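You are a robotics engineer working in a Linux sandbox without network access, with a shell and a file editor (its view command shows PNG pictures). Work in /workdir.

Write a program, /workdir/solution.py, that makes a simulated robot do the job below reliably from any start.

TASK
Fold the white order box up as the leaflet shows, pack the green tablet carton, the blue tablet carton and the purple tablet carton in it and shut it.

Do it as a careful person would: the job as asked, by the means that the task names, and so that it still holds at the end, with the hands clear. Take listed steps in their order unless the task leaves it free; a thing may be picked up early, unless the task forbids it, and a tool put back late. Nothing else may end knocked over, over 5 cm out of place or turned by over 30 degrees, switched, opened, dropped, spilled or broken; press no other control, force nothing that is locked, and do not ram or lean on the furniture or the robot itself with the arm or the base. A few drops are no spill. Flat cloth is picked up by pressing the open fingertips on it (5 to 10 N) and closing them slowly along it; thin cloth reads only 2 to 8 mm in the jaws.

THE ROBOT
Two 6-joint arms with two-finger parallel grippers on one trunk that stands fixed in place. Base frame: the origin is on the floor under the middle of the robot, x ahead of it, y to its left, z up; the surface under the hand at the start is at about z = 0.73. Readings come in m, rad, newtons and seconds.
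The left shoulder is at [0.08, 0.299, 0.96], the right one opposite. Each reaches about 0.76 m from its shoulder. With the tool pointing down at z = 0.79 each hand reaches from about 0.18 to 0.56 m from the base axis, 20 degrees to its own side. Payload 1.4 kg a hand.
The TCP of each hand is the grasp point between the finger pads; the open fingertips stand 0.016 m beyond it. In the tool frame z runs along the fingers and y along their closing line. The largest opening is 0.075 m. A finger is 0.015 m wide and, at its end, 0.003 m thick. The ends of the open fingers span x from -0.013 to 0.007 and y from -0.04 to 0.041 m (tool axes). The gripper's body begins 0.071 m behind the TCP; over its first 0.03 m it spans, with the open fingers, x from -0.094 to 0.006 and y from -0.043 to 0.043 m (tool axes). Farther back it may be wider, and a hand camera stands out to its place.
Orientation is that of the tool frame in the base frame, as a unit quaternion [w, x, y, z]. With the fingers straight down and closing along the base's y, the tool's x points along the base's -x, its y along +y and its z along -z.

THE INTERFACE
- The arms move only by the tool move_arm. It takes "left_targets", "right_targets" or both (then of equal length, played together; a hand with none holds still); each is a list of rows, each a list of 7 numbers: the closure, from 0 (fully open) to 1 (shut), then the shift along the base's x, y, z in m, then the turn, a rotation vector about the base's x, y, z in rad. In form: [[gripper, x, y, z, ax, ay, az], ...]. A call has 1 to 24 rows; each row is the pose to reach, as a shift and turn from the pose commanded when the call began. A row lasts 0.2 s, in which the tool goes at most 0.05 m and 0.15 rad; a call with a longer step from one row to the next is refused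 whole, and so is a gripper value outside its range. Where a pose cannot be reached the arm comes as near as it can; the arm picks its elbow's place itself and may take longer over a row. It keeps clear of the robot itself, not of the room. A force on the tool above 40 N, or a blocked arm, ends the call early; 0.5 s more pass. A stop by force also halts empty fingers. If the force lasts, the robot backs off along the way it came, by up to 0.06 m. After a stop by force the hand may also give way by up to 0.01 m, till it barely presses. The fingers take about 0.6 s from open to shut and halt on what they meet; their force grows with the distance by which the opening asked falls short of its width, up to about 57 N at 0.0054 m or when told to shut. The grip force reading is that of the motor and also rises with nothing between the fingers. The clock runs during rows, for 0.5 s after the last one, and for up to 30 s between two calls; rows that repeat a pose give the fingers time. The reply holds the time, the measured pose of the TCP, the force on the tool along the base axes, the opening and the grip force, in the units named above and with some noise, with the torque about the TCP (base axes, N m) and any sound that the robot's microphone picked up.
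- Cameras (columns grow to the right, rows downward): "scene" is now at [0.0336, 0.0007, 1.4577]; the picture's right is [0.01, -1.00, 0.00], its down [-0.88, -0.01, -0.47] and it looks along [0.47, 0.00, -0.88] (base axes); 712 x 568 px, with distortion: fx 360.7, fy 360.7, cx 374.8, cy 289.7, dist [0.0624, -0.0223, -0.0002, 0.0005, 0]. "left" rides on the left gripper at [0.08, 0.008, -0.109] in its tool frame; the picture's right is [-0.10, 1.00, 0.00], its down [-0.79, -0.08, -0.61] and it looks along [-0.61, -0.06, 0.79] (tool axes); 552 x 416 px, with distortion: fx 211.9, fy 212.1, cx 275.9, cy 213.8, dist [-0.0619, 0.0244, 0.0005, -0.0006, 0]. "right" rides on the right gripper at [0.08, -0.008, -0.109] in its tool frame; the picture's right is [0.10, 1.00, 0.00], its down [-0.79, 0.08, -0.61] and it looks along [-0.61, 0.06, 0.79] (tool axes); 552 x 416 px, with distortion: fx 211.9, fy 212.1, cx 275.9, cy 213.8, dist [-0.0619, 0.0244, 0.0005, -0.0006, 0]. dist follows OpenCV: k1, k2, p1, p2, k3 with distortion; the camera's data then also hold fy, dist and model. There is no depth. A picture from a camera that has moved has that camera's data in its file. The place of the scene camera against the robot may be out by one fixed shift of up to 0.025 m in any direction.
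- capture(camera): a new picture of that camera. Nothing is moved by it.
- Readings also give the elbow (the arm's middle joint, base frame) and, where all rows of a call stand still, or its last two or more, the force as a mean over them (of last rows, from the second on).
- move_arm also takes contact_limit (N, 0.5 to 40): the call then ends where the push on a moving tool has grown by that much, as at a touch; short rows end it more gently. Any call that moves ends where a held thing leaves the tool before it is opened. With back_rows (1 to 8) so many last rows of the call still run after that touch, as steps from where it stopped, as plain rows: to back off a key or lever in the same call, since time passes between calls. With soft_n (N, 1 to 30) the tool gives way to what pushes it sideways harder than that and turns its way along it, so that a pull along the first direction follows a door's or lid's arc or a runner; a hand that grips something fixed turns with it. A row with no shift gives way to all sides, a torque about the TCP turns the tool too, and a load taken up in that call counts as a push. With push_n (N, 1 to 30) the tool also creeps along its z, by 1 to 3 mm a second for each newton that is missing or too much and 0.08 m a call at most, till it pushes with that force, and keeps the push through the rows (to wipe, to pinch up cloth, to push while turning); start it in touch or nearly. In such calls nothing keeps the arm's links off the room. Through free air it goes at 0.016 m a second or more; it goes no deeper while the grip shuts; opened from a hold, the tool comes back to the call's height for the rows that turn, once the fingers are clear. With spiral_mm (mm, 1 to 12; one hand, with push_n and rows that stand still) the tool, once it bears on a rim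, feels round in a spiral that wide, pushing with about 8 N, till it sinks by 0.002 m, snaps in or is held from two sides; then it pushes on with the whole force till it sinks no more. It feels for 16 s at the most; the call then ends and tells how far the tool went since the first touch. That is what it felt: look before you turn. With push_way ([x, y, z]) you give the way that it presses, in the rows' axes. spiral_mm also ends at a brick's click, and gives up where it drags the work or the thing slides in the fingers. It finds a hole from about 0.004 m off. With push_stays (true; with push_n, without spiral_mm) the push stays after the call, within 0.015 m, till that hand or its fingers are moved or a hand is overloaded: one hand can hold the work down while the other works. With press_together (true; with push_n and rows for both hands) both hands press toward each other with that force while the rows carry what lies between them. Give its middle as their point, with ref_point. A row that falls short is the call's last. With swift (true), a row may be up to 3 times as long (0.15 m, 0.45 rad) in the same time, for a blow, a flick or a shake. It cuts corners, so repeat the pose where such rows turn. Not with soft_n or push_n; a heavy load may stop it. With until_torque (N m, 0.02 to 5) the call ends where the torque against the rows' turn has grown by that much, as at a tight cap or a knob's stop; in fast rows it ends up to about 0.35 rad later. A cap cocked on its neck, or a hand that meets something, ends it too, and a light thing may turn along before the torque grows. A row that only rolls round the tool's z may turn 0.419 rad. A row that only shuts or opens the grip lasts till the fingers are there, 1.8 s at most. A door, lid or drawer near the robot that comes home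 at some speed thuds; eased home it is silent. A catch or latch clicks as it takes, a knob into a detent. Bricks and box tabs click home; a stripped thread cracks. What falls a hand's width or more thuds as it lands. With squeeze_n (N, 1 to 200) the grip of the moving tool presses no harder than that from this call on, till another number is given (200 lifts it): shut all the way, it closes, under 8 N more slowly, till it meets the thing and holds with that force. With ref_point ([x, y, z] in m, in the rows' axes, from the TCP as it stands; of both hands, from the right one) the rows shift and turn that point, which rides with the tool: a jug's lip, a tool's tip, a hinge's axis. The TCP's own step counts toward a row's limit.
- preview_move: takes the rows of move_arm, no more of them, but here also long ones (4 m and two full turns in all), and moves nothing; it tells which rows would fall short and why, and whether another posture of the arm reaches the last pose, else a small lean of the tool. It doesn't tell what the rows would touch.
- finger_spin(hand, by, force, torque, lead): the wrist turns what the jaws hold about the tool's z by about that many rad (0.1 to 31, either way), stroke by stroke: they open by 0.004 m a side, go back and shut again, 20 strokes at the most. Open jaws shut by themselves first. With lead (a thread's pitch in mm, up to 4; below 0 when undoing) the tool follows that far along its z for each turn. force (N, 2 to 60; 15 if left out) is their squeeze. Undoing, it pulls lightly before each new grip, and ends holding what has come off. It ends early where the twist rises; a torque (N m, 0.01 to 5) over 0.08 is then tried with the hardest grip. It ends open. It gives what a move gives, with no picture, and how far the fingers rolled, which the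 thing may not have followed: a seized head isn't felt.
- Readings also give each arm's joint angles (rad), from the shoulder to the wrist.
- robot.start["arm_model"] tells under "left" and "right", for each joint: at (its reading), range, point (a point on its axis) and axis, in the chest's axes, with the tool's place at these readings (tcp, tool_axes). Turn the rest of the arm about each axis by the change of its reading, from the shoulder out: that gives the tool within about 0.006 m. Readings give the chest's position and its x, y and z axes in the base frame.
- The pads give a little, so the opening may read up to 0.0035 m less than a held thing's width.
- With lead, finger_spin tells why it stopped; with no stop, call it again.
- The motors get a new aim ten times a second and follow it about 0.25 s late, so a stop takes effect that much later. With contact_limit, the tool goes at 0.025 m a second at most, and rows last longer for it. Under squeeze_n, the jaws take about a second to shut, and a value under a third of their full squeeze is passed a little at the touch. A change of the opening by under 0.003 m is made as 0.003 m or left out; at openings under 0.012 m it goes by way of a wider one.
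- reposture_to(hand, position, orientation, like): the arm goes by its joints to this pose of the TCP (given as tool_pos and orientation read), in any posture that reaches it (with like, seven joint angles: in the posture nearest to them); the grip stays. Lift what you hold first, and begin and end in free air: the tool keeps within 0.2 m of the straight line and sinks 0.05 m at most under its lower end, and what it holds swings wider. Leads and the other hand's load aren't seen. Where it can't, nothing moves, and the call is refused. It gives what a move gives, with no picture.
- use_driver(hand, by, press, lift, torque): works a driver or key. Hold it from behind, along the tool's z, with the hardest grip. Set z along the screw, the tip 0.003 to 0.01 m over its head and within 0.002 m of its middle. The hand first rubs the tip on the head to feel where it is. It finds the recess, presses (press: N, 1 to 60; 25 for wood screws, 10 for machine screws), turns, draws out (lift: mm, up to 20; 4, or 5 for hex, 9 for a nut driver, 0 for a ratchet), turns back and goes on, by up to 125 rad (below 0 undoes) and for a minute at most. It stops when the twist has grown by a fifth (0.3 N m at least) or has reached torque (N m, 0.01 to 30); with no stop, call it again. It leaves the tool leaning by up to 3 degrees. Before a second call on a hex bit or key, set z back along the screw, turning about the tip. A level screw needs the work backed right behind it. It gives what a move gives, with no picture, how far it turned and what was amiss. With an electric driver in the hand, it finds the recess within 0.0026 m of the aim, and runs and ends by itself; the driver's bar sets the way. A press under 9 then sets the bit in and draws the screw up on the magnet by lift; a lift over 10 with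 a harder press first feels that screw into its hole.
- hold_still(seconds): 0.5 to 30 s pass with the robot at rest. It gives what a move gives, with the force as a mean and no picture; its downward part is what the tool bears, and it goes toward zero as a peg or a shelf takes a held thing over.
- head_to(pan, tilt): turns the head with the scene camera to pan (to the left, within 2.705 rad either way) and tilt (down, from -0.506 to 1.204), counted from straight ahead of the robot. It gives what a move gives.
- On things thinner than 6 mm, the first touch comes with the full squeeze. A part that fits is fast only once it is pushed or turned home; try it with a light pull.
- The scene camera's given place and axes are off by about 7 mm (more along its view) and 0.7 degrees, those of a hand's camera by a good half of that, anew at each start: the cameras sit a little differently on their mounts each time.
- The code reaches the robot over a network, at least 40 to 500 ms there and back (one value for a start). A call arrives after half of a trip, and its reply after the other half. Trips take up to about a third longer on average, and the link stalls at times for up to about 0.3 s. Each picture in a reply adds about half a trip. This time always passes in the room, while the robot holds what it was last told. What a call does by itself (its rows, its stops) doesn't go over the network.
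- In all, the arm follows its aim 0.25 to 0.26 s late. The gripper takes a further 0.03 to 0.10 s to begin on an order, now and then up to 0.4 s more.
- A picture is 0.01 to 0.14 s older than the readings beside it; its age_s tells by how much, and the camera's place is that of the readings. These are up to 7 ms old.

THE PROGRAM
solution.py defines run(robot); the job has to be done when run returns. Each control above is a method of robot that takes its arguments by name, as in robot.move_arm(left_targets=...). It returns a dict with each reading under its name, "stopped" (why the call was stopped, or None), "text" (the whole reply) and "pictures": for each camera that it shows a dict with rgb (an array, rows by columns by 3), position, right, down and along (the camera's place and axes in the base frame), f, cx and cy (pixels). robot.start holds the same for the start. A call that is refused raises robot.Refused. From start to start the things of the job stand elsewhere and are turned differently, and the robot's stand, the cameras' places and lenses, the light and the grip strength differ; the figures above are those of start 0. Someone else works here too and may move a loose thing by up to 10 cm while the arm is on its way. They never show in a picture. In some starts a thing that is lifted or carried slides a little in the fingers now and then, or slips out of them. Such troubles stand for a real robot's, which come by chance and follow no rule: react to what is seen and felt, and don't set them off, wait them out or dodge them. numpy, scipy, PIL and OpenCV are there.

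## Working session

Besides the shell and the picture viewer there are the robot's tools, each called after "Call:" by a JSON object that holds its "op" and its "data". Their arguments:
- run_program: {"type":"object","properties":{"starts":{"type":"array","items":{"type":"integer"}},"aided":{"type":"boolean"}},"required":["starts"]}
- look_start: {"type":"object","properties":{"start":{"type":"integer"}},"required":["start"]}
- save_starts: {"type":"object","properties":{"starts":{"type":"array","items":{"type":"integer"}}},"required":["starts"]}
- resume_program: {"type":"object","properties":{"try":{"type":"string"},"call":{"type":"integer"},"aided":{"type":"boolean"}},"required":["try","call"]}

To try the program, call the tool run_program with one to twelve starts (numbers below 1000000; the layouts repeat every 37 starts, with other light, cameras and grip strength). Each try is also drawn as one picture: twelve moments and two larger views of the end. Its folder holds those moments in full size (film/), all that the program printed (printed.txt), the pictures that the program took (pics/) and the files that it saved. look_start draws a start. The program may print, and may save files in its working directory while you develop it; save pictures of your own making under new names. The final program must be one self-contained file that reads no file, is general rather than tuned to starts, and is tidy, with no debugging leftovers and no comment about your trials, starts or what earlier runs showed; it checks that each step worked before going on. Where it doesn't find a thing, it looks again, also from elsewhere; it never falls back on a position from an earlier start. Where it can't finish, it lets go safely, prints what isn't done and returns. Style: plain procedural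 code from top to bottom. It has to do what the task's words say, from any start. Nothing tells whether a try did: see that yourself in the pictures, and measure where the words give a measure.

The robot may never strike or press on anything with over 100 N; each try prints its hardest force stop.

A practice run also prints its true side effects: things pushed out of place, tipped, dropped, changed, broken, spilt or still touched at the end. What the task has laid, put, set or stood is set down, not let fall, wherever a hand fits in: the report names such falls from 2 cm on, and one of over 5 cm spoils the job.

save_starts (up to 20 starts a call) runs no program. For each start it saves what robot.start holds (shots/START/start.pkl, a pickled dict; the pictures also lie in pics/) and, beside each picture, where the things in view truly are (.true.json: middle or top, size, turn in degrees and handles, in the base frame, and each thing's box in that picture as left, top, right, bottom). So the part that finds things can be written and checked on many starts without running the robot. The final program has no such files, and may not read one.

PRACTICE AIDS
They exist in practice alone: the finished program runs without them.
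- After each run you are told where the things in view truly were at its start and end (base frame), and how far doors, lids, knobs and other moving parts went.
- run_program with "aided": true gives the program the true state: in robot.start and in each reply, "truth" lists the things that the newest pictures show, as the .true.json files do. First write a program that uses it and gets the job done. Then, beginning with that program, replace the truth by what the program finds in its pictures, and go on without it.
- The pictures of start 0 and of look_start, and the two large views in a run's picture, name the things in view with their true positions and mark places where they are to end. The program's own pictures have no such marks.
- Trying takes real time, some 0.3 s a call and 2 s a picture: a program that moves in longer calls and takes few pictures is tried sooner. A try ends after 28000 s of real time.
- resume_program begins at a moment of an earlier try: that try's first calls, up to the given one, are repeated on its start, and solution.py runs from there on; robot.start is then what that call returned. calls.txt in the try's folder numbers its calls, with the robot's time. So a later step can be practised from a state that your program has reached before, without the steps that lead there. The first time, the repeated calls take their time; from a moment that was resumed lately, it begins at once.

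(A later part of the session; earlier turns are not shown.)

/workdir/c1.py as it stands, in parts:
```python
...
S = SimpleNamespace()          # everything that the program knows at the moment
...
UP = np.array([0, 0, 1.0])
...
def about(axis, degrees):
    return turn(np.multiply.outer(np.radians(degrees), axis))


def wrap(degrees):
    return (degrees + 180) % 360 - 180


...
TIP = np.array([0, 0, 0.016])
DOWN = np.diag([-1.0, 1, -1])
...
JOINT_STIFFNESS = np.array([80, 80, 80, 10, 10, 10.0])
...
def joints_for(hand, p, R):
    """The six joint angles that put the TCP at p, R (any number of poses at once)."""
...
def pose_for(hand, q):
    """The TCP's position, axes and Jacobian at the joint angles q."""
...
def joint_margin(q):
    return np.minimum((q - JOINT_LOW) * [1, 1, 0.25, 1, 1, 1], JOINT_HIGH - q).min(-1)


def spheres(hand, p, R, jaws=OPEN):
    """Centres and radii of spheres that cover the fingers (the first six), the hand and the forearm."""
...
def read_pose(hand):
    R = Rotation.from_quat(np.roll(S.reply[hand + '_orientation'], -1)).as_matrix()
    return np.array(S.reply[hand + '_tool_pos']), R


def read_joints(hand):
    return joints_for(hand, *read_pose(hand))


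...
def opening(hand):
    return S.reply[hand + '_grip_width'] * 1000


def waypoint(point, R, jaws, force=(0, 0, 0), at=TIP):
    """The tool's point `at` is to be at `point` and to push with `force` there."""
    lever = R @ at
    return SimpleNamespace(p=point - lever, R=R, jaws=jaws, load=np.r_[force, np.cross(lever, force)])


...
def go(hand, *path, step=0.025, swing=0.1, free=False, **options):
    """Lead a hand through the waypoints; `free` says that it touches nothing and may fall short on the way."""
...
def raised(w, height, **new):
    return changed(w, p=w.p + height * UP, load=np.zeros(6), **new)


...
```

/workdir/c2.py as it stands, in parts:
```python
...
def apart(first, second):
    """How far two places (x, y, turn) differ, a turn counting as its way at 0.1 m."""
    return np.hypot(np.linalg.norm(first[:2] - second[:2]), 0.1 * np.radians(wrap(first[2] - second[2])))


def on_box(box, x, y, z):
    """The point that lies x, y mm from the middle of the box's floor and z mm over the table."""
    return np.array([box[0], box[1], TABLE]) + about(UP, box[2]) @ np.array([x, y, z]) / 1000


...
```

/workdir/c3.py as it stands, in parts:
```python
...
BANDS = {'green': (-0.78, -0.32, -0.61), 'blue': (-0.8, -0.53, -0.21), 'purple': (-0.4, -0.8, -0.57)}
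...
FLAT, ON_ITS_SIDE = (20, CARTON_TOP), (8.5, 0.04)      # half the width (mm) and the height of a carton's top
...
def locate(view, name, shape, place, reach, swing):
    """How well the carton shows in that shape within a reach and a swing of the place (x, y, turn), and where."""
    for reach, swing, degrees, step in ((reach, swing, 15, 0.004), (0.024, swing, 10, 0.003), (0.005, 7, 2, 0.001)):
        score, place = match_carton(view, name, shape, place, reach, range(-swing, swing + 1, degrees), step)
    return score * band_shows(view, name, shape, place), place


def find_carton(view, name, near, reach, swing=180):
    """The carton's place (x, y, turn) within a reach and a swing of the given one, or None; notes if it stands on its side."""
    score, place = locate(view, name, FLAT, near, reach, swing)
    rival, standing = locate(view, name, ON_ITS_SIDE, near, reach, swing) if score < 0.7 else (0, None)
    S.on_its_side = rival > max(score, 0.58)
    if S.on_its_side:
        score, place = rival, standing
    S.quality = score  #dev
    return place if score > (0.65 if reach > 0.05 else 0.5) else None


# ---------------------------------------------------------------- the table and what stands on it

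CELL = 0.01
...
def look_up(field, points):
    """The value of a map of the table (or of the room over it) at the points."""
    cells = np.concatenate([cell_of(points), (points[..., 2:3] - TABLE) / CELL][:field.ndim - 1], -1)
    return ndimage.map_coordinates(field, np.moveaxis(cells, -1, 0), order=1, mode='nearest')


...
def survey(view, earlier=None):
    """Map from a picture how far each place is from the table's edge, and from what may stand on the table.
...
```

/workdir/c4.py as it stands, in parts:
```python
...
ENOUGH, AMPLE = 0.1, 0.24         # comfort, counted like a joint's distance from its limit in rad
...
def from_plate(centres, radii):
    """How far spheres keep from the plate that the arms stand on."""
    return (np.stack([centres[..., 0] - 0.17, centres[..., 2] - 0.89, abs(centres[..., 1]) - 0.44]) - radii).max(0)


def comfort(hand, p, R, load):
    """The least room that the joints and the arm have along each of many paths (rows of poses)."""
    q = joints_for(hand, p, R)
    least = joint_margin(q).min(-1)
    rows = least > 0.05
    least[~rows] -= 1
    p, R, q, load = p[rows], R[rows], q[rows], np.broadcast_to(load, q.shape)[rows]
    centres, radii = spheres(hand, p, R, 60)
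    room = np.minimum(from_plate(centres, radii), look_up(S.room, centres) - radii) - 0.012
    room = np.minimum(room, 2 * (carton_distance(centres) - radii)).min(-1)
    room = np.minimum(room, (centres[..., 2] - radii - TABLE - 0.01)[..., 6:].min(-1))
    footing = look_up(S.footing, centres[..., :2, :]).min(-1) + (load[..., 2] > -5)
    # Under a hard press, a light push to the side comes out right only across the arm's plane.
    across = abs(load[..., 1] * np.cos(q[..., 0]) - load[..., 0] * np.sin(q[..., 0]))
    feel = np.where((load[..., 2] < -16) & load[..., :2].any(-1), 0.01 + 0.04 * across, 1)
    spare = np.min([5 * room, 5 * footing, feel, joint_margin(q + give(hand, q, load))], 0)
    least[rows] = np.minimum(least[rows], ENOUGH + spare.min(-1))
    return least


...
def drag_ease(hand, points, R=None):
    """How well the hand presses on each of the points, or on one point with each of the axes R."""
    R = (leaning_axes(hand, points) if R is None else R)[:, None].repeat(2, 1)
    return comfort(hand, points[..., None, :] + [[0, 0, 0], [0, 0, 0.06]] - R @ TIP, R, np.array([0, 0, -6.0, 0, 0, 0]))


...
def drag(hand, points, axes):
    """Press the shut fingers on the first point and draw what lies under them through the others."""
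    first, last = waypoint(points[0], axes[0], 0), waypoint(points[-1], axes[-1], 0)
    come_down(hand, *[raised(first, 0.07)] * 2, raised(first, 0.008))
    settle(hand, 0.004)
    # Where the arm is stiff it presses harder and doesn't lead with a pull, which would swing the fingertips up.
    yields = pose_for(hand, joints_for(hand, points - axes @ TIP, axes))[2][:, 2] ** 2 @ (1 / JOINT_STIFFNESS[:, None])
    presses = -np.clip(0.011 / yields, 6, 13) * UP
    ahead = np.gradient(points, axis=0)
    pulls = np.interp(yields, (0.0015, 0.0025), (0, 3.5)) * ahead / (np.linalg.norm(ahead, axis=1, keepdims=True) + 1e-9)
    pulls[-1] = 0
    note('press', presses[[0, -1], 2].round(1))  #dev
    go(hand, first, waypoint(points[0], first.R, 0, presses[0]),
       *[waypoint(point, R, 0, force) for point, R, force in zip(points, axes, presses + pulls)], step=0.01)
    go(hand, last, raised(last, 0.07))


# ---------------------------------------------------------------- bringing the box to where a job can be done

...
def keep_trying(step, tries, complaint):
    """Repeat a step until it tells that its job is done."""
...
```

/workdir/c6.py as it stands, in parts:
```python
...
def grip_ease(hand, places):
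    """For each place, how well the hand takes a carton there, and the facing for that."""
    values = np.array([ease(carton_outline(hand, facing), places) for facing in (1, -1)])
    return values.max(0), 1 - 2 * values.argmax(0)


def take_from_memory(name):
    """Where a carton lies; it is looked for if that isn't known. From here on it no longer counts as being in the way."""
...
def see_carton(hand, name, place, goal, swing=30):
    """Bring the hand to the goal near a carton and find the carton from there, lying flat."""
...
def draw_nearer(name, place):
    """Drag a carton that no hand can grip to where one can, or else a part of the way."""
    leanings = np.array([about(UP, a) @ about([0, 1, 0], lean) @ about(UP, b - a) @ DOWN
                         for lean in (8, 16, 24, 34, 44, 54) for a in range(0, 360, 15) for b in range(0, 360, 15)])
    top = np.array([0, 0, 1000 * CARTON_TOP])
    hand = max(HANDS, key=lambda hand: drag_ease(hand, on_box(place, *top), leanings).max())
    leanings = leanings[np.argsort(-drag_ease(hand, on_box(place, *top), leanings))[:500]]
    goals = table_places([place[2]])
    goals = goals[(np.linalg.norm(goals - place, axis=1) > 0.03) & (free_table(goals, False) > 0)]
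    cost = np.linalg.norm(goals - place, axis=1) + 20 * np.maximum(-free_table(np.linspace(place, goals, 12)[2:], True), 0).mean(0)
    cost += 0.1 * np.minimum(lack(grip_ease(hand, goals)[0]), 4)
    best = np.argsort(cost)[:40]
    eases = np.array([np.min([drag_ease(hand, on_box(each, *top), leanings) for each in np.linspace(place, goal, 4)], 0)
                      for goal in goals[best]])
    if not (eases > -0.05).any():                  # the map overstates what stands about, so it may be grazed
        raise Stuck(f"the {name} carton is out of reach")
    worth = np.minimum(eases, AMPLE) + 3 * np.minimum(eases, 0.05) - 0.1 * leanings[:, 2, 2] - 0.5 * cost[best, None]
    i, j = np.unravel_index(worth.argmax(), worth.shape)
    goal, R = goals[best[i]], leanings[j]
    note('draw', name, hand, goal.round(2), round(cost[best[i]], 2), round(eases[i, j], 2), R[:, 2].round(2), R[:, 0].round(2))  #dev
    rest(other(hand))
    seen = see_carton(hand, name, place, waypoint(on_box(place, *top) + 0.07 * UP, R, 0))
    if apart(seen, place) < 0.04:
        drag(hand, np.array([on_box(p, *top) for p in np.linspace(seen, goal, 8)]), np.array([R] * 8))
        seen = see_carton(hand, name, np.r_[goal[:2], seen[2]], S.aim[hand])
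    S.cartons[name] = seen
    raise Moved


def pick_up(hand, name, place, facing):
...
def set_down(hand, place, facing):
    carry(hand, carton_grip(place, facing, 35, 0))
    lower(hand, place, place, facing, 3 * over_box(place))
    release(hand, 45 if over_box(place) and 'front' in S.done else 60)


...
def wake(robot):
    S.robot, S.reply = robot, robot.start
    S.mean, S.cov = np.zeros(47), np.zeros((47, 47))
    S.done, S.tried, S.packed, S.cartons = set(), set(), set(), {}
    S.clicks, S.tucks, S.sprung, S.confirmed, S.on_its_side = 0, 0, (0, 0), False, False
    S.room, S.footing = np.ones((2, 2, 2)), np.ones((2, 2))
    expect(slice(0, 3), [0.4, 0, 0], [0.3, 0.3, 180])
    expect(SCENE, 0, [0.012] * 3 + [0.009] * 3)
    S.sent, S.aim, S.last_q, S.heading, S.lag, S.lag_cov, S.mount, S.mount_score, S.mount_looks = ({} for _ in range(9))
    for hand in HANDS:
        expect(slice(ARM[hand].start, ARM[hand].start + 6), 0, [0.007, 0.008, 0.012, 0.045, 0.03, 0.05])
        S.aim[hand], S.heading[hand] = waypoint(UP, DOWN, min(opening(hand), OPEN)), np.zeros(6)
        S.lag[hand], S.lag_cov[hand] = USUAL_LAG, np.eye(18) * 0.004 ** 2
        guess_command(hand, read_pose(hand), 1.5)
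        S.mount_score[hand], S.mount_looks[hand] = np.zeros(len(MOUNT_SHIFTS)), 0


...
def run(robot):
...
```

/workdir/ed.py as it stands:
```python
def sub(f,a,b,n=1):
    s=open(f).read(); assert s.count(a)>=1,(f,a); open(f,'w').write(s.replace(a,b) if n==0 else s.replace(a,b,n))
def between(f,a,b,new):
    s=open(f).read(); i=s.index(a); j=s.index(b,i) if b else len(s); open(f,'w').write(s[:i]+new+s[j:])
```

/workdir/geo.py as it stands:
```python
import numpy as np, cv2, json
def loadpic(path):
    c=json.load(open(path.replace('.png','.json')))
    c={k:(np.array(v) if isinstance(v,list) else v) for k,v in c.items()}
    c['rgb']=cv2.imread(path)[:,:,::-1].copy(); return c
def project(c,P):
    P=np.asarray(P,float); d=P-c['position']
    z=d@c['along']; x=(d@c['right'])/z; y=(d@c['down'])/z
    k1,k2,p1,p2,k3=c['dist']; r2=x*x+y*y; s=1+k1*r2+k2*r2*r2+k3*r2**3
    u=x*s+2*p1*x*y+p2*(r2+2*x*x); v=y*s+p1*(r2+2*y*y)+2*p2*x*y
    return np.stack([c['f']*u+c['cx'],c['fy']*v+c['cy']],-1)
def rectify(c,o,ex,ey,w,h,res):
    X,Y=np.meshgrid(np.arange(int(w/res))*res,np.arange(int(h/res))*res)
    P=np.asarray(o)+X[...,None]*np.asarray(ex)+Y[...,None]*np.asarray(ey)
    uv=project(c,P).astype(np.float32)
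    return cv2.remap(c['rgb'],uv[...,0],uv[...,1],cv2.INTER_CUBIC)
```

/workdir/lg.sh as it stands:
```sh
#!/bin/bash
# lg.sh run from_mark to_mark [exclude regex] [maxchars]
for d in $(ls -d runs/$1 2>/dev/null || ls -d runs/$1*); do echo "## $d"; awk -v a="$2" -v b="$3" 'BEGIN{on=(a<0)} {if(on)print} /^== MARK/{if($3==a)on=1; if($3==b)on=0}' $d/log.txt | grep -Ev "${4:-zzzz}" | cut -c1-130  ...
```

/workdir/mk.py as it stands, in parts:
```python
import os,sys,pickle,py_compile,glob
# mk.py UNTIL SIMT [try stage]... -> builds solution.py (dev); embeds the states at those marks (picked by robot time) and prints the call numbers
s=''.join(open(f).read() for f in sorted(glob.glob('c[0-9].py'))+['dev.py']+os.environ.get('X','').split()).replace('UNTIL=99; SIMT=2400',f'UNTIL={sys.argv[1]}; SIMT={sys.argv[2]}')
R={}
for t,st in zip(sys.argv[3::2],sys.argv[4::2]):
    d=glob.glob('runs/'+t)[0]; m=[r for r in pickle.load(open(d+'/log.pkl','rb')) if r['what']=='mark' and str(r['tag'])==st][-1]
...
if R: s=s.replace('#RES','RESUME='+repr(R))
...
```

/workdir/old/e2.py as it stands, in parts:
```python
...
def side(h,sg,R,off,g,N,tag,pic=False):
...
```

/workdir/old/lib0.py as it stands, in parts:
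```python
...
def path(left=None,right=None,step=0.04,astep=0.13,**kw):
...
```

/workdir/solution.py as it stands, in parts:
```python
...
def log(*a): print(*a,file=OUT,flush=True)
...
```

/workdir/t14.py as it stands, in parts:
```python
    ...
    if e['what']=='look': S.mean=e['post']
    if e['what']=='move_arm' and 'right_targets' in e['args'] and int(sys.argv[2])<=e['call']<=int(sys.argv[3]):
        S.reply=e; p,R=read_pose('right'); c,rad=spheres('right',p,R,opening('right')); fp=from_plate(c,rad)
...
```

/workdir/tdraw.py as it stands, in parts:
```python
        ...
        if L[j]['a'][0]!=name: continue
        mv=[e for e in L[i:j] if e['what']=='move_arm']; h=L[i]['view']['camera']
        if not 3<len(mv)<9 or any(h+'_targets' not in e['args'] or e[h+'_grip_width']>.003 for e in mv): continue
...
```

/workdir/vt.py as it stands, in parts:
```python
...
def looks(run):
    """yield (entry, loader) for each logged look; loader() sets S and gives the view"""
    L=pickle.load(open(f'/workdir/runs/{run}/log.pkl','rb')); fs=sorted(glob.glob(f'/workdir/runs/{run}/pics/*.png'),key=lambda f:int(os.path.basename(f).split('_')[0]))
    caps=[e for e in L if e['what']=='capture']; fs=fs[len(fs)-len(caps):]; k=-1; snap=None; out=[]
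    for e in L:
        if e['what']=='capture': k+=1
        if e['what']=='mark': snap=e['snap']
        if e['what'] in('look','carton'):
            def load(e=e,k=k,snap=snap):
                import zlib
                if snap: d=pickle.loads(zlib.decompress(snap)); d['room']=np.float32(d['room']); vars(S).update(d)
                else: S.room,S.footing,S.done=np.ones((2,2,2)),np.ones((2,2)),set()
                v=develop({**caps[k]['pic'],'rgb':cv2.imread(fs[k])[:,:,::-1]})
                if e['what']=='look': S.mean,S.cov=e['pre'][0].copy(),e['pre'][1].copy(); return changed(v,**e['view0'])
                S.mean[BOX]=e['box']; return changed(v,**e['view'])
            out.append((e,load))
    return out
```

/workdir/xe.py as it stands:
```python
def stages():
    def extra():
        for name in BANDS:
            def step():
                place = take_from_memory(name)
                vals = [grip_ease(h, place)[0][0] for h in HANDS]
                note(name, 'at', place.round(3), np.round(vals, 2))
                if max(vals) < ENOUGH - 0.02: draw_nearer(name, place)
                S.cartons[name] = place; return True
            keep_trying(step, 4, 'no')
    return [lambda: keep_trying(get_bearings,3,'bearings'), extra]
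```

```bash
cd /workdir && grep -h "meet the robot" runs/090_start156/log.txt | head -1; cat > t8.py <<'E'
from vt import *
import zlib
for run in('090_start156','083_start8'):
    L=pickle.load(open(f'runs/{run}/log.pkl','rb')); m=[e for e in L if e['what']=='mark'][0]
    d=pickle.loads(zlib.decompress(m['snap'])); d['room']=np.float32(d['room']); vars(S).update(d)
    if run[:3]=='090':
        for e in L:
            if e['what']=='move_arm' and 'body' in e['text']: print(e['text'][:420].replace('\n',' ')); S.reply=e; p,R=read_pose('right'); c,r=spheres('right',p,R,0); print(p.round(3),read_joints('right').round(2),(from_plate(c,r)*1000).round()); break
    place=np.array([.093,-.488,-33]); top=on_box(place,0,0,17)
    le=[(lean,a,b) for lean in (8, 16, 24, 34, 44, 54) for a in range(0, 360, 15) for b in range(0, 360, 15)]
    Rs=np.array([about(UP, a) @ about([0, 1, 0], lean) @ about(UP, b - a) @ DOWN for lean,a,b in le])
    e=drag_ease('right',top,Rs); R2=Rs[:,None].repeat(2,1); p=top+[[0,0,0],[0,0,.06]]-R2@TIP; c,r=spheres('right',p,R2,60); c0,r0=spheres('right',p,R2,0)
    pl=from_plate(c,r).min((1,2)); rm=(look_up(S.room,c)-r).min((1,2)); rm0=(look_up(S.room,c0)-r0).min((1,2)); jm=joint_margin(joints_for('right',p,R2)).min(1); ft=look_up(S.footing,c[...,:2,:]).min((1,2))
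    for i in np.argsort(-e)[:7]: print(run,le[i],'e%.2f plate%d room%d room0 %d jm%.2f foot%d'%(e[i],pl[i]*1000,rm[i]*1000,rm0[i]*1000,jm[i],ft[i]*1000))
    ok=(pl>.012)&(jm>.1); print('plate ok',ok.sum())
    for i in np.argsort(-np.where(ok,rm,-9))[:4]: print('   ',le[i],'e%.2f plate%d room%d room0 %d jm%.2f foot%d'%(e[i],pl[i]*1000,rm[i]*1000,rm0[i]*1000,jm[i],ft[i]*1000))
E
python3 t8.py; ls runs/090_start156/pics | grep png | tr '\n' ' '
```

```text
   !! 34 travel  ["right hand out of reach, approached as far as the arm can: row 14 (row 14: the arm would meet the robot's body; short by 0.021 m and 0.0 rad)"]
t: 86.5 left_tool_pos: [0.1163, 0.5039, 0.9976] left_orientation: [0.028, -0.543, 0.838, 0.038] left_contact_force: [0.7, -1.2, 0.6] left_ft_torque: [0.06, 0.01, -0.03] left_grip_width: 0.0749 left_grasp_force: 0.1 left_joint angles: [-1.26, -0.147, 0.0, 1.88, 1.318, 1.593, -0.112] left_elbow: [0.0541, 0.2821, 1.221] right_tool_pos: [0.119, -0.4661, 0.878] right_orientation: [-0.014, 0.961, 0.241, -0.137] right_conta
[ 0.119 -0.466  0.878] [-1.22 -0.22  2.41  1.01  0.27  1.44] [ 21.  17.  20.  11.  15.  16.  58.  62.  46.  50.  84. 119.  48.  68. 119. 191. 215. 238. 260.]
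090_start156 (54, 0, 0) e-0.43 plate-14 room15 room0 15 jm0.43 foot-105
090_start156 (44, 0, 0) e-0.43 plate-14 room38 room0 38 jm0.47 foot-106
090_start156 (54, 30, 345) e-0.43 plate-47 room14 room0 14 jm0.51 foot-106
090_start156 (54, 330, 15) e-0.43 plate7 room66 room0 66 jm0.22 foot-106
090_start156 (34, 0, 0) e-0.44 plate-14 room57 room0 57 jm0.50 foot-107
090_start156 (54, 45, 345) e-0.44 plate-61 room33 room0 33 jm0.48 foot-107
090_start156 (54, 315, 15) e-0.44 plate19 room101 room0 101 jm0.14 foot-107
plate ok 305
    (54, 225, 180) e-0.52 plate18 room157 room0 157 jm0.26 foot-123
    (54, 225, 195) e-0.55 plate17 room157 room0 157 jm0.25 foot-129
    (54, 225, 210) e-0.58 plate18 room157 room0 157 jm0.25 foot-135
    (54, 225, 225) e-0.60 plate21 room157 room0 157 jm0.24 foot-139
083_start8 (54, 0, 0) e-0.43 plate-14 room8 room0 8 jm0.43 foot-105
083_start8 (44, 0, 0) e-0.43 plate-14 room29 room0 29 jm0.47 foot-106
083_start8 (54, 30, 345) e-0.43 plate-47 room5 room0 5 jm0.51 foot-106
083_start8 (54, 330, 15) e-0.43 plate7 room60 room0 60 jm0.22 foot-106
083_start8 (34, 0, 0) e-0.44 plate-14 room48 room0 48 jm0.50 foot-107
083_start8 (54, 45, 345) e-0.44 plate-61 room32 room0 32 jm0.48 foot-107
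083_start8 (54, 315, 15) e-0.44 plate19 room89 room0 89 jm0.14 foot-107
plate ok 305
    (24, 255, 330) e-0.54 plate18 room157 room0 157 jm0.46 foot-127
    (24, 225, 345) e-0.50 plate12 room157 room0 157 jm0.49 foot-119
    (24, 225, 210) e-0.56 plate15 room157 room0 157 jm0.48 foot-131
    (54, 210, 345) e-0.48 plate16 room157 room0 157 jm0.27 foot-116
000_left.png 000_right.png 000_scene.png 008_scene.png 013_left.png 020_right.png 024_scene.png 027_scene.png 031_left.png 035_left.png 039_left.png 044_right.png 051_scene.png 054_left.png 058_left.png 062_left.png 067_right.png 073_scene.png 076_left.png 080_left.png 084_left.png 089_right.png 095_scene.png 098_left.png 102_left.png 105_left.png 110_right.png 
```

```bash
cd /workdir && cat > t8.py <<'E'
from vt import *
def note(*a): print(*a)
run='090_start156'
for e,load in looks(run):
    if e['what']=='carton' and e['a'][0]=='purple' and e['r'] is not None: break
v=load(); place=e['r']; S.cartons['purple']=place; survey(v,S.map); S.cartons.pop('purple'); top=on_box(place,0,0,17)
le=[(lean,a,b) for lean in (8, 16, 24, 34, 44, 54) for a in range(0, 360, 15) for b in range(0, 360, 15)]
Rs=np.array([about(UP, a) @ about([0, 1, 0], lean) @ about(UP, b - a) @ DOWN for lean,a,b in le])
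e=drag_ease('right',top,Rs); R2=Rs[:,None].repeat(2,1); p=top+[[0,0,0],[0,0,.06]]-R2@TIP; c,r=spheres('right',p,R2,60); c0,r0=spheres('right',p,R2,0)
pl=from_plate(c0,r).min((1,2)); rm=(look_up(S.room,c)-r).min((1,2)); rm0=(look_up(S.room,c0)-r0).min((1,2)); jm=joint_margin(joints_for('right',p,R2)).min(1); ft=look_up(S.footing,c[...,:2,:]).min((1,2))
f=lambda i: print(le[i],'e%.2f plate%d room%d room0 %d jm%.2f foot%d'%(e[i],pl[i]*1000,rm[i]*1000,rm0[i]*1000,jm[i],ft[i]*1000))
for i in np.argsort(-e)[:6]: f(i)
print('chosen'); f(np.argmax(Rs[:,:,2]@[-.24,-.14,-.96]+Rs[:,:,0]@[.83,.48,-.28]))
ok=(pl>.015)&(jm>.1); print('plate ok',ok.sum())
for i in np.argsort(-np.where(ok,e,-9))[:5]: f(i)
L=pickle.load(open(f'runs/{run}/log.pkl','rb'))
for x in L:
    if x['what']=='move_arm' and 42<x['call']<51 and 'right_targets' in x['args']: S.reply=x; p,R=read_pose('right'); print(x['call'],len(x['args']['right_targets']),p.round(3),read_joints('right').round(2),round(opening('right')),(from_plate(*spheres('right',p,R,opening('right')))*1000).round()[:14],x['text'][x['text'].find('out of reach'):][50:130] if 'out of reach' in x['text'] else '')
for x in L:
    if x['what']=='move_arm' and 33<x['call']<40 and 'right_targets' in x['args']: S.reply=x; p,R=read_pose('right'); print(x['call'],len(x['args']['right_targets']),p.round(3),read_joints('right').round(2),round(opening('right')),(from_plate(*spheres('right',p,R,opening('right')))*1000).round()[:14],x['text'][x['text'].find('out of reach'):][50:130] if 'out of reach' in x['text'] else '')
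E
python3 t8.py
```

```text
(16, 300, 180) e0.06 plate22 room3 room0 3 jm0.41 foot23
(16, 300, 195) e0.04 plate25 room0 room0 0 jm0.51 foot25
(16, 315, 180) e0.04 plate17 room5 room0 5 jm0.36 foot23
(16, 345, 195) e0.04 plate5 room0 room0 0 jm0.51 foot23
(16, 0, 210) e0.03 plate-1 room-1 room0 0 jm0.48 foot26
(8, 330, 195) e0.03 plate3 room-1 room0 -1 jm0.48 foot23
chosen
(16, 30, 210) e-0.00 plate-8 room6 room0 14 jm0.33 foot25
plate ok 371
(16, 300, 180) e0.06 plate22 room3 room0 3 jm0.41 foot23
(16, 300, 195) e0.04 plate25 room0 room0 0 jm0.51 foot25
(16, 315, 180) e0.04 plate17 room5 room0 5 jm0.36 foot23
(16, 315, 195) e0.03 plate19 room-1 room0 -1 jm0.51 foot24
(16, 285, 180) e0.02 plate25 room-4 room0 -4 jm0.47 foot24
49 1 [ 0.149 -0.487  0.996] [-1.16 -0.05  1.82  1.41 -0.01  0.13] 75 [ 89.  88. 104. 104. 127. 126. 161. 161. 163. 163. 193. 230. 194. 200.] 
34 15 [ 0.119 -0.466  0.878] [-1.22 -0.22  2.41  1.01  0.27  1.44] 0 [ 21.  17.  20.  11.  15.  16.  58.  62.  46.  50.  84. 119.  48.  68.] w 14 (row 14: the arm would meet the robot's body; short by 0.021 m and 0.0 rad)
35 4 [ 0.126 -0.464  0.927] [-1.17 -0.3   2.27  1.21  0.27  1.49] 0 [ 20.  21.  38.  39.  64.  65. 108. 111.  96.  98. 133. 168.  96. 116.] 
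36 14 [ 0.147 -0.487  0.994] [-1.17 -0.05  1.83  1.4  -0.01  0.14] 75 [ 87.  87. 103. 103. 125. 125. 160. 160. 161. 161. 191. 228. 193. 198.] 
```

```bash
cd /workdir && cat > p4.py <<'E'
from ed import *
between('c4.py','    # Where the arm is stiff it presses','# ---------------------------------------------------------------- bringing','''    # Where the arm is stiff it has to press harder, or the pull would swing the fingertips up.
    yields = pose_for(hand, joints_for(hand, points - axes @ TIP, axes))[2][:, 2] ** 2 @ (1 / JOINT_STIFFNESS[:, None])
    presses = -np.clip(0.011 / yields, 6, 13) * UP
    ahead = np.gradient(points, axis=0)
    pulls = 3.5 * ahead / (np.linalg.norm(ahead, axis=1, keepdims=True) + 1e-9)
    note('press', presses[[0, -1], 2].round(1))  #dev
    go(hand, first, waypoint(points[0], first.R, 0, presses[0]),
       *[waypoint(point, R, 0, force) for point, R, force in zip(points, axes, presses + pulls)],
       *[waypoint(points[-1], last.R, 0, share * (presses[-1] + pulls[-1])) for share in (0.8, 0.6, 0.45, 0.3, 0.15)], step=0.01)
    go(hand, last, raised(last, 0.07))


''')
sub('c4.py','''    room = np.minimum(from_plate(centres, radii), look_up(S.room, centres) - radii) - 0.012
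''','''    plate = from_plate(centres, radii)
    room = np.minimum(plate - 0.1 * (plate < 0.005), look_up(S.room, centres) - radii) - 0.012
''')
sub('c6.py','''    i, j = np.unravel_index(worth.argmax(), worth.shape)
    goal, R = goals[best[i]], leanings[j]
''','''    worth -= 0.05 * sum((leanings * R).sum((1, 2)) > 2.8 for R in S.drawn_with[name])      # another try, another hand pose
    i, j = np.unravel_index(worth.argmax(), worth.shape)
    goal, R = goals[best[i]], leanings[j]
    S.drawn_with[name].append(R)
''')
sub('c6.py',"    S.done, S.tried, S.packed, S.cartons = set(), set(), set(), {}\n","    S.done, S.tried, S.packed, S.cartons, S.drawn_with = set(), set(), set(), {}, {name: [] for name in BANDS}\n")
E
python3 p4.py; cat > xf.py <<'E'
def stages():
    def extra():
        def step():
            place = take_from_memory('blue')
            value, facing = grip_ease('right', place)
            note('blue at', place.round(3), value)
            if value[0] < ENOUGH - 0.02: draw_nearer('blue', place)
            pick_up('right', 'blue', place, facing[0]); set_down('right', place, facing[0]); see_carton('right','blue',place,S.aim['right']); return True
        keep_trying(step, 6, 'no')
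    return [lambda: keep_trying(get_bearings,3,'bearings'), extra]
E
X=xf.py python3 mk.py 8 2100
```

```text
(no output)
```

Call:
{"op": "resume_program", "data": {"try": "087_start179", "call": 101, "aided": true}}

```text
start 179: the program ran to its end; ended at 411 s after 84 calls; force stops 0; side effects: none; picture: runs/091_start179/film.png
truly, at the start (base frame, m): white order box middle [0.286, -0.076, 0.731], turned -86.0 degrees; green tablet carton middle [0.363, 0.108, 0.738], turned -167.0 degrees; white order box inside top [0.287, -0.076, 0.733], turned -86.0 degrees; blue tablet carton middle [0.498, 0.176, 0.738], turned 75.0 degrees; purple tablet carton middle [0.35, -0.298, 0.738], turned 155.0 degrees; white order box right back ear middle [0.37, -0.177, 0.731], turned to 0.0 degrees (shut 90.0, open 0.0); white order box right side middle [0.294, -0.183, 0.731], turned to 0.0 degrees (shut 90.0, open 0.0); white order box left back ear middle [0.354, 0.036, 0.731], turned to 0.0 degrees (shut 90.0, open 0.0); white order box left side middle [0.278, 0.031, 0.731], turned to 0.0 degrees (shut 90.0, open 0.0); white order box right lid wing middle [0.444, -0.161, 0.731], turned to 0.0 degrees (shut 90.0, open 0.0); white order box back wall middle [0.363, -0.071, 0.731], turned to -0.0 degrees (shut 90.0, open 0.0); white order box left lid wing middle [0.43, 0.032, 0.731], turned to 0.0 degrees (shut 90.0, open 0.0); white order box right front ear middle [0.215, -0.189, 0.731], turned to -0.0 degrees (shut 90.0, open 0.0); white order box left front ear middle [0.199, 0.024, 0.731], turned to -0.0 degrees (shut 90.0, open 0.0); white order box lid middle [0.435, -0.065, 0.731], turned to -0.0 degrees (shut 90.0, open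 0.0); white order box front wall middle [0.209, -0.082, 0.731], turned to -0.0 degrees (shut 90.0, open 0.0)
truly, at the end (base frame, m): white order box middle [0.286, -0.076, 0.732], turned -86.0 degrees; green tablet carton middle [0.194, -0.584, 0.738], turned -120.0 degrees; white order box inside top [0.288, -0.076, 0.733], turned -86.0 degrees; blue tablet carton middle [0.27, -0.39, 0.738], turned 88.0 degrees; purple tablet carton middle [0.35, -0.298, 0.738], turned 155.0 degrees; grooved post middle [0.343, -0.474, 0.794], turned -90.0 degrees; grooved post middle [0.343, -0.53, 0.794], turned -90.0 degrees; peg board middle [0.343, -0.53, 0.744], turned -90.0 degrees; grooved post middle [0.343, -0.586, 0.794], turned -90.0 degrees; white order box right front ear middle [0.215, -0.189, 0.732], turned to 0.0 degrees (shut 90.0, open 0.0); white order box right side middle [0.294, -0.183, 0.731], turned to 0.0 degrees (shut 90.0, open 0.0); battery middle [0.453, -0.523, 0.755], turned -90.0 degrees; white order box right back ear middle [0.37, -0.177, 0.731], turned to 0.0 degrees (shut 90.0, open 0.0); battery middle [0.453, -0.585, 0.755], turned -90.0 degrees; lamp bar middle [0.526, -0.49, 0.738], turned -90.0 degrees; white order box right lid wing middle [0.444, -0.162, 0.732], turned to -0.0 degrees (shut 90.0, open 0.0)
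truly, parts that move: white order box right back ear turns from 90 (shut) to 0 (open) degrees: 0 at the start, 0 to 0 on the way, 0 at the end; white order box right side turns from 90 (shut) to 0 (open) degrees: 0 at the start, 0 to 0 on the way, 0 at the end; white order box left back ear turns from 90 (shut) to 0 (open) degrees: 0 at the start, 0 to 0 on the way, 0 at the end; white order box left side turns from 90 (shut) to 0 (open) degrees: 0 at the start, 0 to 0 on the way, -0 at the end; white order box right lid wing turns from 90 (shut) to 0 (open) degrees: 0 at the start, 0 to 0 on the way, -0 at the end; white order box back wall turns from 90 (shut) to 0 (open) degrees: -0 at the start, -0 to -0 on the way, 0 at the end; white order box left lid wing turns from 90 (shut) to 0 (open) degrees: 0 at the start, 0 to 0 on the way, 0 at the end; white order box right front ear turns from 90 (shut) to 0 (open) degrees: -0 at the start, -0 to -0 on the way, 0 at the end
```

```bash
cd /workdir; ./lg.sh 091 -1 9; X=xe.py python3 mk.py 8 2100
```

```text
## runs/091_start179
L 5 s q68 [-6 -6 1]|L 9 l q93 [6 -5 1]|L 15 r q90 [4 0 0]|L 19 s q69 [4 0 0]|== MARK 0 call 19 t 275 [0.29 -0.08 -85.91]|blue at [0.259 -0.426 -89 ] [0.0811]|carton blue q80 [-3 -3 179 23]|on its|blue at [0.234 -0.423 -90 ] [-0.4492]|draw blue right [0.25 -0.39 -90 ] 0.11 0.19 [-0.28 -0.48 -0.83] [-0.41 -0.72 0.56]|carton blue q65 [-23 -5 -176 0]|press [-6 -6]|carton blue q53 [-21 -5 -178 0]|blue at [0.241 -0.399 -90 ] [0.085]|carton blue q70 [-25 -1 -179 0]|grip 0.0|blue at [0.266 -0.392 87 ] [0.0972]|carton blue q82 [-1 -1 1 0]|grip 38.6|carry at 35|lowered 2|carton blue q82 [-2 -2 0 0]|== MARK 1 call 84 t 410 [0.29 -0.08 -85.91]|END 410.4|
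```

Call:
{"op": "run_program", "data": {"starts": [176,156], "aided": true}}

```text
start 176: the program ran to its end; ended at 139 s after 58 calls; force stops 0; side effects: none; picture: runs/092_start176/film.png
truly, at the start (base frame, m): white order box middle [0.333, 0.003, 0.731], turned -106.0 degrees; green tablet carton middle [0.289, 0.258, 0.738], turned -4.0 degrees; white order box inside top [0.335, 0.003, 0.733], turned -106.0 degrees; blue tablet carton middle [0.597, 0.121, 0.738], turned -67.0 degrees; purple tablet carton middle [0.495, -0.277, 0.738], turned 40.0 degrees; white order box left side middle [0.363, 0.106, 0.731], turned to 0.0 degrees (shut 90.0, open 0.0); white order box left front ear middle [0.288, 0.128, 0.731], turned to -0.0 degrees (shut 90.0, open 0.0); white order box left back ear middle [0.437, 0.084, 0.731], turned to 0.0 degrees (shut 90.0, open 0.0); white order box front wall middle [0.259, 0.025, 0.731], turned to -0.0 degrees (shut 90.0, open 0.0); white order box left lid wing middle [0.506, 0.053, 0.731], turned to 0.0 degrees (shut 90.0, open 0.0); white order box back wall middle [0.407, -0.019, 0.731], turned to -0.0 degrees (shut 90.0, open 0.0); white order box wall top middle [0.236, 0.032, 0.731], turned to -0.0 degrees (shut 90.0, open 0.0); white order box right front ear middle [0.227, -0.077, 0.731], turned to -0.0 degrees (shut 90.0, open 0.0); white order box inner wall middle [0.214, 0.039, 0.731], turned to -0.0 degrees (shut 90.0, open 0.0); white order box right side middle [0.303, -0.099, 0.731], turned to 0.0 degrees (shut 90.0, open 0.0); white order box lid middle [0.476, -0.039, 0.731], turned to -0.0 degrees (shut 90.0, open 0.0)
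truly, at the end (base frame, m): white order box middle [0.333, 0.003, 0.731], turned -106.0 degrees; green tablet carton middle [0.334, 0.25, 0.738], turned -5.0 degrees; white order box inside top [0.335, 0.003, 0.733], turned -106.0 degrees; blue tablet carton middle [0.479, 0.175, 0.738], turned -66.0 degrees; purple tablet carton middle [0.453, -0.21, 0.738], turned 34.0 degrees; white order box right lid wing middle [0.451, -0.132, 0.731], turned to 0.0 degrees (shut 90.0, open 0.0); white order box right back ear middle [0.376, -0.121, 0.731], turned to 0.0 degrees (shut 90.0, open 0.0); grooved post middle [0.393, -0.374, 0.794], turned -90.0 degrees; white order box right side middle [0.303, -0.099, 0.731], turned to 0.0 degrees (shut 90.0, open 0.0); white order box lid middle [0.476, -0.039, 0.731], turned to -0.0 degrees (shut 90.0, open 0.0); white order box lid flap middle [0.541, -0.058, 0.731], turned to 0.0 degrees (shut 90.0, open 0.0); white order box back wall middle [0.407, -0.019, 0.731], turned to -0.0 degrees (shut 90.0, open 0.0); grooved post middle [0.393, -0.43, 0.794], turned -90.0 degrees; battery middle [0.503, -0.423, 0.755], turned -90.0 degrees; peg board middle [0.393, -0.43, 0.744], turned -90.0 degrees; lamp bar middle [0.576, -0.39, 0.738], turned -90.0 degrees
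truly, parts that move: white order box left side turns from 90 (shut) to 0 (open) degrees: 0 at the start, 0 to 0 on the way, 0 at the end; white order box left front ear turns from 90 (shut) to 0 (open) degrees: -0 at the start, -0 to -0 on the way, -0 at the end; white order box left back ear turns from 90 (shut) to 0 (open) degrees: 0 at the start, 0 to 0 on the way, 0 at the end; white order box front wall turns from 90 (shut) to 0 (open) degrees: -0 at the start, -0 to -0 on the way, -0 at the end; white order box left lid wing turns from 90 (shut) to 0 (open) degrees: 0 at the start, 0 to 0 on the way, 0 at the end; white order box back wall turns from 90 (shut) to 0 (open) degrees: -0 at the start, -0 to -0 on the way, -0 at the end; white order box wall top turns from 90 (shut) to 0 (open) degrees: -0 at the start, -0 to -0 on the way, -0 at the end; white order box right front ear turns from 90 (shut) to 0 (open) degrees: -0 at the start, -0 to -0 on the way, -0 at the end

start 156: the program ran to its end; ended at 101 s after 45 calls; force stops 0; side effects: none; picture: runs/092_start156/film.png
truly, at the start (base frame, m): white order box middle [0.263, -0.102, 0.731], turned -150.0 degrees; green tablet carton middle [0.366, 0.074, 0.738], turned -82.0 degrees; white order box inside top [0.263, -0.103, 0.733], turned -150.0 degrees; blue tablet carton middle [0.518, -0.12, 0.738], turned -55.0 degrees; white order box left front ear middle [0.316, 0.02, 0.731], turned to -0.0 degrees (shut 90.0, open 0.0); white order box wall top middle [0.213, -0.014, 0.731], turned to -0.0 degrees (shut 90.0, open 0.0); white order box front wall middle [0.224, -0.034, 0.731], turned to -0.0 degrees (shut 90.0, open 0.0); white order box inner wall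 middle [0.201, 0.007, 0.731], turned to -0.0 degrees (shut 90.0, open 0.0); white order box left side middle [0.356, -0.049, 0.731], turned to 0.0 degrees (shut 90.0, open 0.0); white order box left back ear middle [0.393, -0.115, 0.731], turned to 0.0 degrees (shut 90.0, open 0.0); white order box back wall middle [0.301, -0.169, 0.731], turned to -0.0 degrees (shut 90.0, open 0.0); white order box right lid wing middle [0.254, -0.281, 0.731], turned to 0.0 degrees (shut 90.0, open 0.0); white order box right side middle [0.169, -0.155, 0.731], turned to 0.0 degrees (shut 90.0, open 0.0); white order box right back ear middle [0.208, -0.221, 0.731], turned to 0.0 degrees (shut 90.0, open 0.0); white order box lid middle [0.336, -0.231, 0.731], turned to -0.0 degrees (shut 90.0, open 0.0); white order box lid flap middle [0.37, -0.29, 0.731], turned to 0.0 degrees (shut 90.0, open 0.0)
truly, at the end (base frame, m): white order box middle [0.263, -0.102, 0.731], turned -150.0 degrees; green tablet carton middle [0.366, 0.074, 0.738], turned -82.0 degrees; white order box inside top [0.263, -0.103, 0.733], turned -150.0 degrees; blue tablet carton middle [0.518, -0.12, 0.738], turned -55.0 degrees; purple tablet carton middle [0.27, -0.538, 0.738], turned -34.0 degrees; lamp bar middle [0.098, -0.649, 0.738], turned -137.0 degrees; battery middle [0.021, -0.619, 0.755], turned -135.0 degrees; white order box right lid wing middle [0.254, -0.281, 0.731], turned to 0.0 degrees (shut 90.0, open 0.0); white order box lid flap middle [0.37, -0.29, 0.731], turned to 0.0 degrees (shut 90.0, open 0.0); leaflet middle [0.557, -0.411, 0.863], turned -147.0 degrees; grooved post middle [-0.022, -0.507, 0.794], turned -135.0 degrees; white order box lid middle [0.336, -0.231, 0.731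], turned to -0.0 degrees (shut 90.0, open 0.0); grooved post middle [-0.062, -0.547, 0.794], turned -135.0 degrees; white order box right back ear middle [0.208, -0.221, 0.731], turned to 0.0 degrees (shut 90.0, open 0.0); peg board middle [-0.062, -0.547, 0.744], turned -135.0 degrees; white order box back wall middle [0.301, -0.169, 0.731], turned to -0.0 degrees (shut 90.0, open 0.0)
truly, parts that move: white order box left front ear turns from 90 (shut) to 0 (open) degrees: -0 at the start, -0 to -0 on the way, -0 at the end; white order box wall top turns from 90 (shut) to 0 (open) degrees: -0 at the start, -0 to -0 on the way, -0 at the end; white order box front wall turns from 90 (shut) to 0 (open) degrees: -0 at the start, -0 to -0 on the way, -0 at the end; white order box inner wall turns from 90 (shut) to 0 (open) degrees: -0 at the start, -0 to -0 on the way, -0 at the end; white order box left side turns from 90 (shut) to 0 (open) degrees: 0 at the start, 0 to 0 on the way, 0 at the end; white order box left back ear turns from 90 (shut) to 0 (open) degrees: 0 at the start, 0 to 0 on the way, 0 at the end; white order box back wall turns from 90 (shut) to 0 (open) degrees: -0 at the start, -0 to -0 on the way, -0 at the end; white order box right lid wing turns from 90 (shut) to 0 (open) degrees: 0 at the start, 0 to 0 on the way, 0 at the end
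```

```bash
cd /workdir; ./lg.sh 092 0 9
```

```text
## runs/092_start156
green at [0.366 0.072 -83 ] [0.32 0.11]|blue at [0.517 -0.12 -55 ] [-1.01 0.16]|purple at [0.092 -0.489 -33 ] [-1.01 -0.61]|draw purple right [0.28 -0.54 -33 ] 0.52 -0.05 [-0.11 0.39 -0.91] [-0.97 -0.26 0 ]|!! 34 travel ["right hand out of reach, approached as far as the arm can: row 17 (row 17: the arm would meet the robots body;|carton purple q83 [-4 0 -1 0]|press [-6.9 -6 ]|carton purple q84 [-4 0 1 0]|purple at [0.266 -0.538 -33 ] [-1.01 0.14]|== MARK 1 call 45 t 101 [0.26 -0.1 -150.46]|END 100.6|
## runs/092_start176
green at [0.293 0.256 -5 ] [0.07 -1.01]|draw green left [0.33 0.26 -5 ] 0.04 0.39 [-0.04 0.13 -0.99] [-0.26 -0.96 -0.12]|carton green q77 [-2 0 -2 0]|press [-13 -9.9]|carton green q76 [-4 0 0 0]|green at [0.33 0.25 -5 ] [0.26 -1.01]|blue at [0.597 0.118 -67 ] [-1.01 -1.01]|draw blue left [0.48 0.18 -67 ] 0.14 0.25 [0.35 -0.2 -0.91] [0.5 0.87 0 ]|carton blue q86 [3 -3 -1 0]|press [-6 -6]|carton blue q86 [3 1 -1 0]|blue at [0.482 0.176 -67 ] [0.23 -1.01]|purple at [0.493 -0.277 40 ] [-1.01 -0.09]|draw purple right [0.45 -0.21 40 ] 0.09 0.2 [0.6 -0.35 -0.72] [-0.79 -0.12 -0.6 ]|carton purple q72 [-5 -2 1 0]|press [-6 -6]|carton purple q85 [-3 0 -1 0]|purple at [0.45 -0.21 33 ] [-1.01 0.2 ]|== MARK 1 call 58 t 138 [0.34 0 -106.73]|END 137.8|
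```

```bash
cd /workdir && cat > p5.py <<'E'
from ed import *
between('c3.py','def find_carton','# ---------------------------------------------------------------- the table and','''def find_carton(view, name, near, reach, swing=180):
    """The carton's place (x, y, turn) within a reach and a swing of the given one, or None; notes if it stands on its side."""
    (score, place), S.on_its_side = locate(view, name, FLAT, near, reach, swing), False
    # A carton that shows poorly may have tumbled.
    for shape in [FLAT] * (swing < 180) + [ON_ITS_SIDE]:
        rival, elsewhere = locate(view, name, shape, near, reach, 180) if score < 0.75 else (0, None)
        if rival > max(score + 0.03, 0.58):
            score, place, S.on_its_side = rival, elsewhere, shape == ON_ITS_SIDE
    S.quality = score  #dev
    return place if score > (0.65 if reach > 0.05 else 0.5) else None


''')
sub('c6.py','(eases > -0.05).any()','(eases > -0.1).any()')
E
python3 p5.py; cat > tside2.py <<'E'
from vt import *
S.mean=np.zeros(47); n=0
for run in sys.argv[1:]:
    if not os.path.exists(f'runs/{run}/log.pkl'): continue
    try: ls=looks(run)
    except Exception: continue
    for e,load in ls:
        if e['what']!='carton' or e['q']>.77: continue
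        try: v=load()
        except Exception: continue
        a=e['a']; r=find_carton(v,*a); n+=1
        t=e['truth'].get(a[0]+' tablet carton'); d=lambda p: None if p is None else (round(np.linalg.norm(p[:2]-t['centre'][:2])*1000),round(wrap(p[2]-t['yaw']))) if t else -1
        if (r is None)!=(e['r'] is None) or r is not None and apart(r,e['r'])>.006: print(run,e['call'],a[0],v.camera,a[2],'was %.2f'%e['q'],d(e['r']),'now %.2f'%S.quality,d(r),S.on_its_side,t and t['tilt'],flush=True)
print(n)
E
export OMP_NUM_THREADS=1; (python3 tside2.py $(cd runs; ls -d 086* 091* 082* 081*) > o1.txt 2>&1 &  python3 tside2.py $(cd runs; ls -d 084* 085* 080* 079*) > o2.txt 2>&1; wait); cat o1.txt o2.txt | cut -c1-150 | head -50
```

```text
091_start179 57 blue right 0.03 was 0.70 (25, -179) now 0.84 (4, 1) False 0
56
079_start112 694 blue right 0.6 was 0.56 None now 0.71 (4, -43) True 41
079_start112 694 blue right 0.25 was 0.44 None now 0.71 (3, -43) True 41
079_start112 694 blue right 0.03 was 0.60 (18, -40) now 0.71 (3, -42) True 41
079_start112 733 blue right 0.6 was 0.63 None now 0.72 (4, -41) True 41
079_start112 733 blue right 0.25 was 0.43 None now 0.72 (4, -41) True 41
079_start112 733 blue right 0.03 was 0.63 (18, -40) now 0.72 (4, -40) True 41
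079_start112 764 blue right 0.6 was 0.64 None now 0.72 (3, -41) True 41
079_start112 764 blue right 0.25 was 0.42 None now 0.72 (4, -41) True 41
079_start112 764 blue right 0.03 was 0.64 (18, -38) now 0.72 (3, -40) True 41
079_start112 795 blue right 0.6 was 0.64 None now 0.70 (3, -41) True 41
079_start112 795 blue right 0.25 was 0.42 None now 0.70 (4, -41) True 41
079_start112 795 blue right 0.03 was 0.64 (18, -38) now 0.70 (4, -40) True 41
079_start112 826 blue right 0.6 was 0.63 None now 0.71 (3, -41) True 41
079_start112 826 blue right 0.25 was 0.43 None now 0.71 (4, -41) True 41
079_start112 826 blue right 0.03 was 0.63 (18, -38) now 0.71 (3, -42) True 41
084_start152 552 green scene 0.6 was 0.60 None now 0.73 (5, 1) True 90
084_start152 552 green scene 0.25 was 0.42 None now 0.73 (6, 1) True 90
084_start152 558 green left 0.25 was 0.42 None now 0.78 (4, 1) True 90
084_start152 561 green left 0.25 was 0.41 None now 0.75 (6, 1) True 90
318
```

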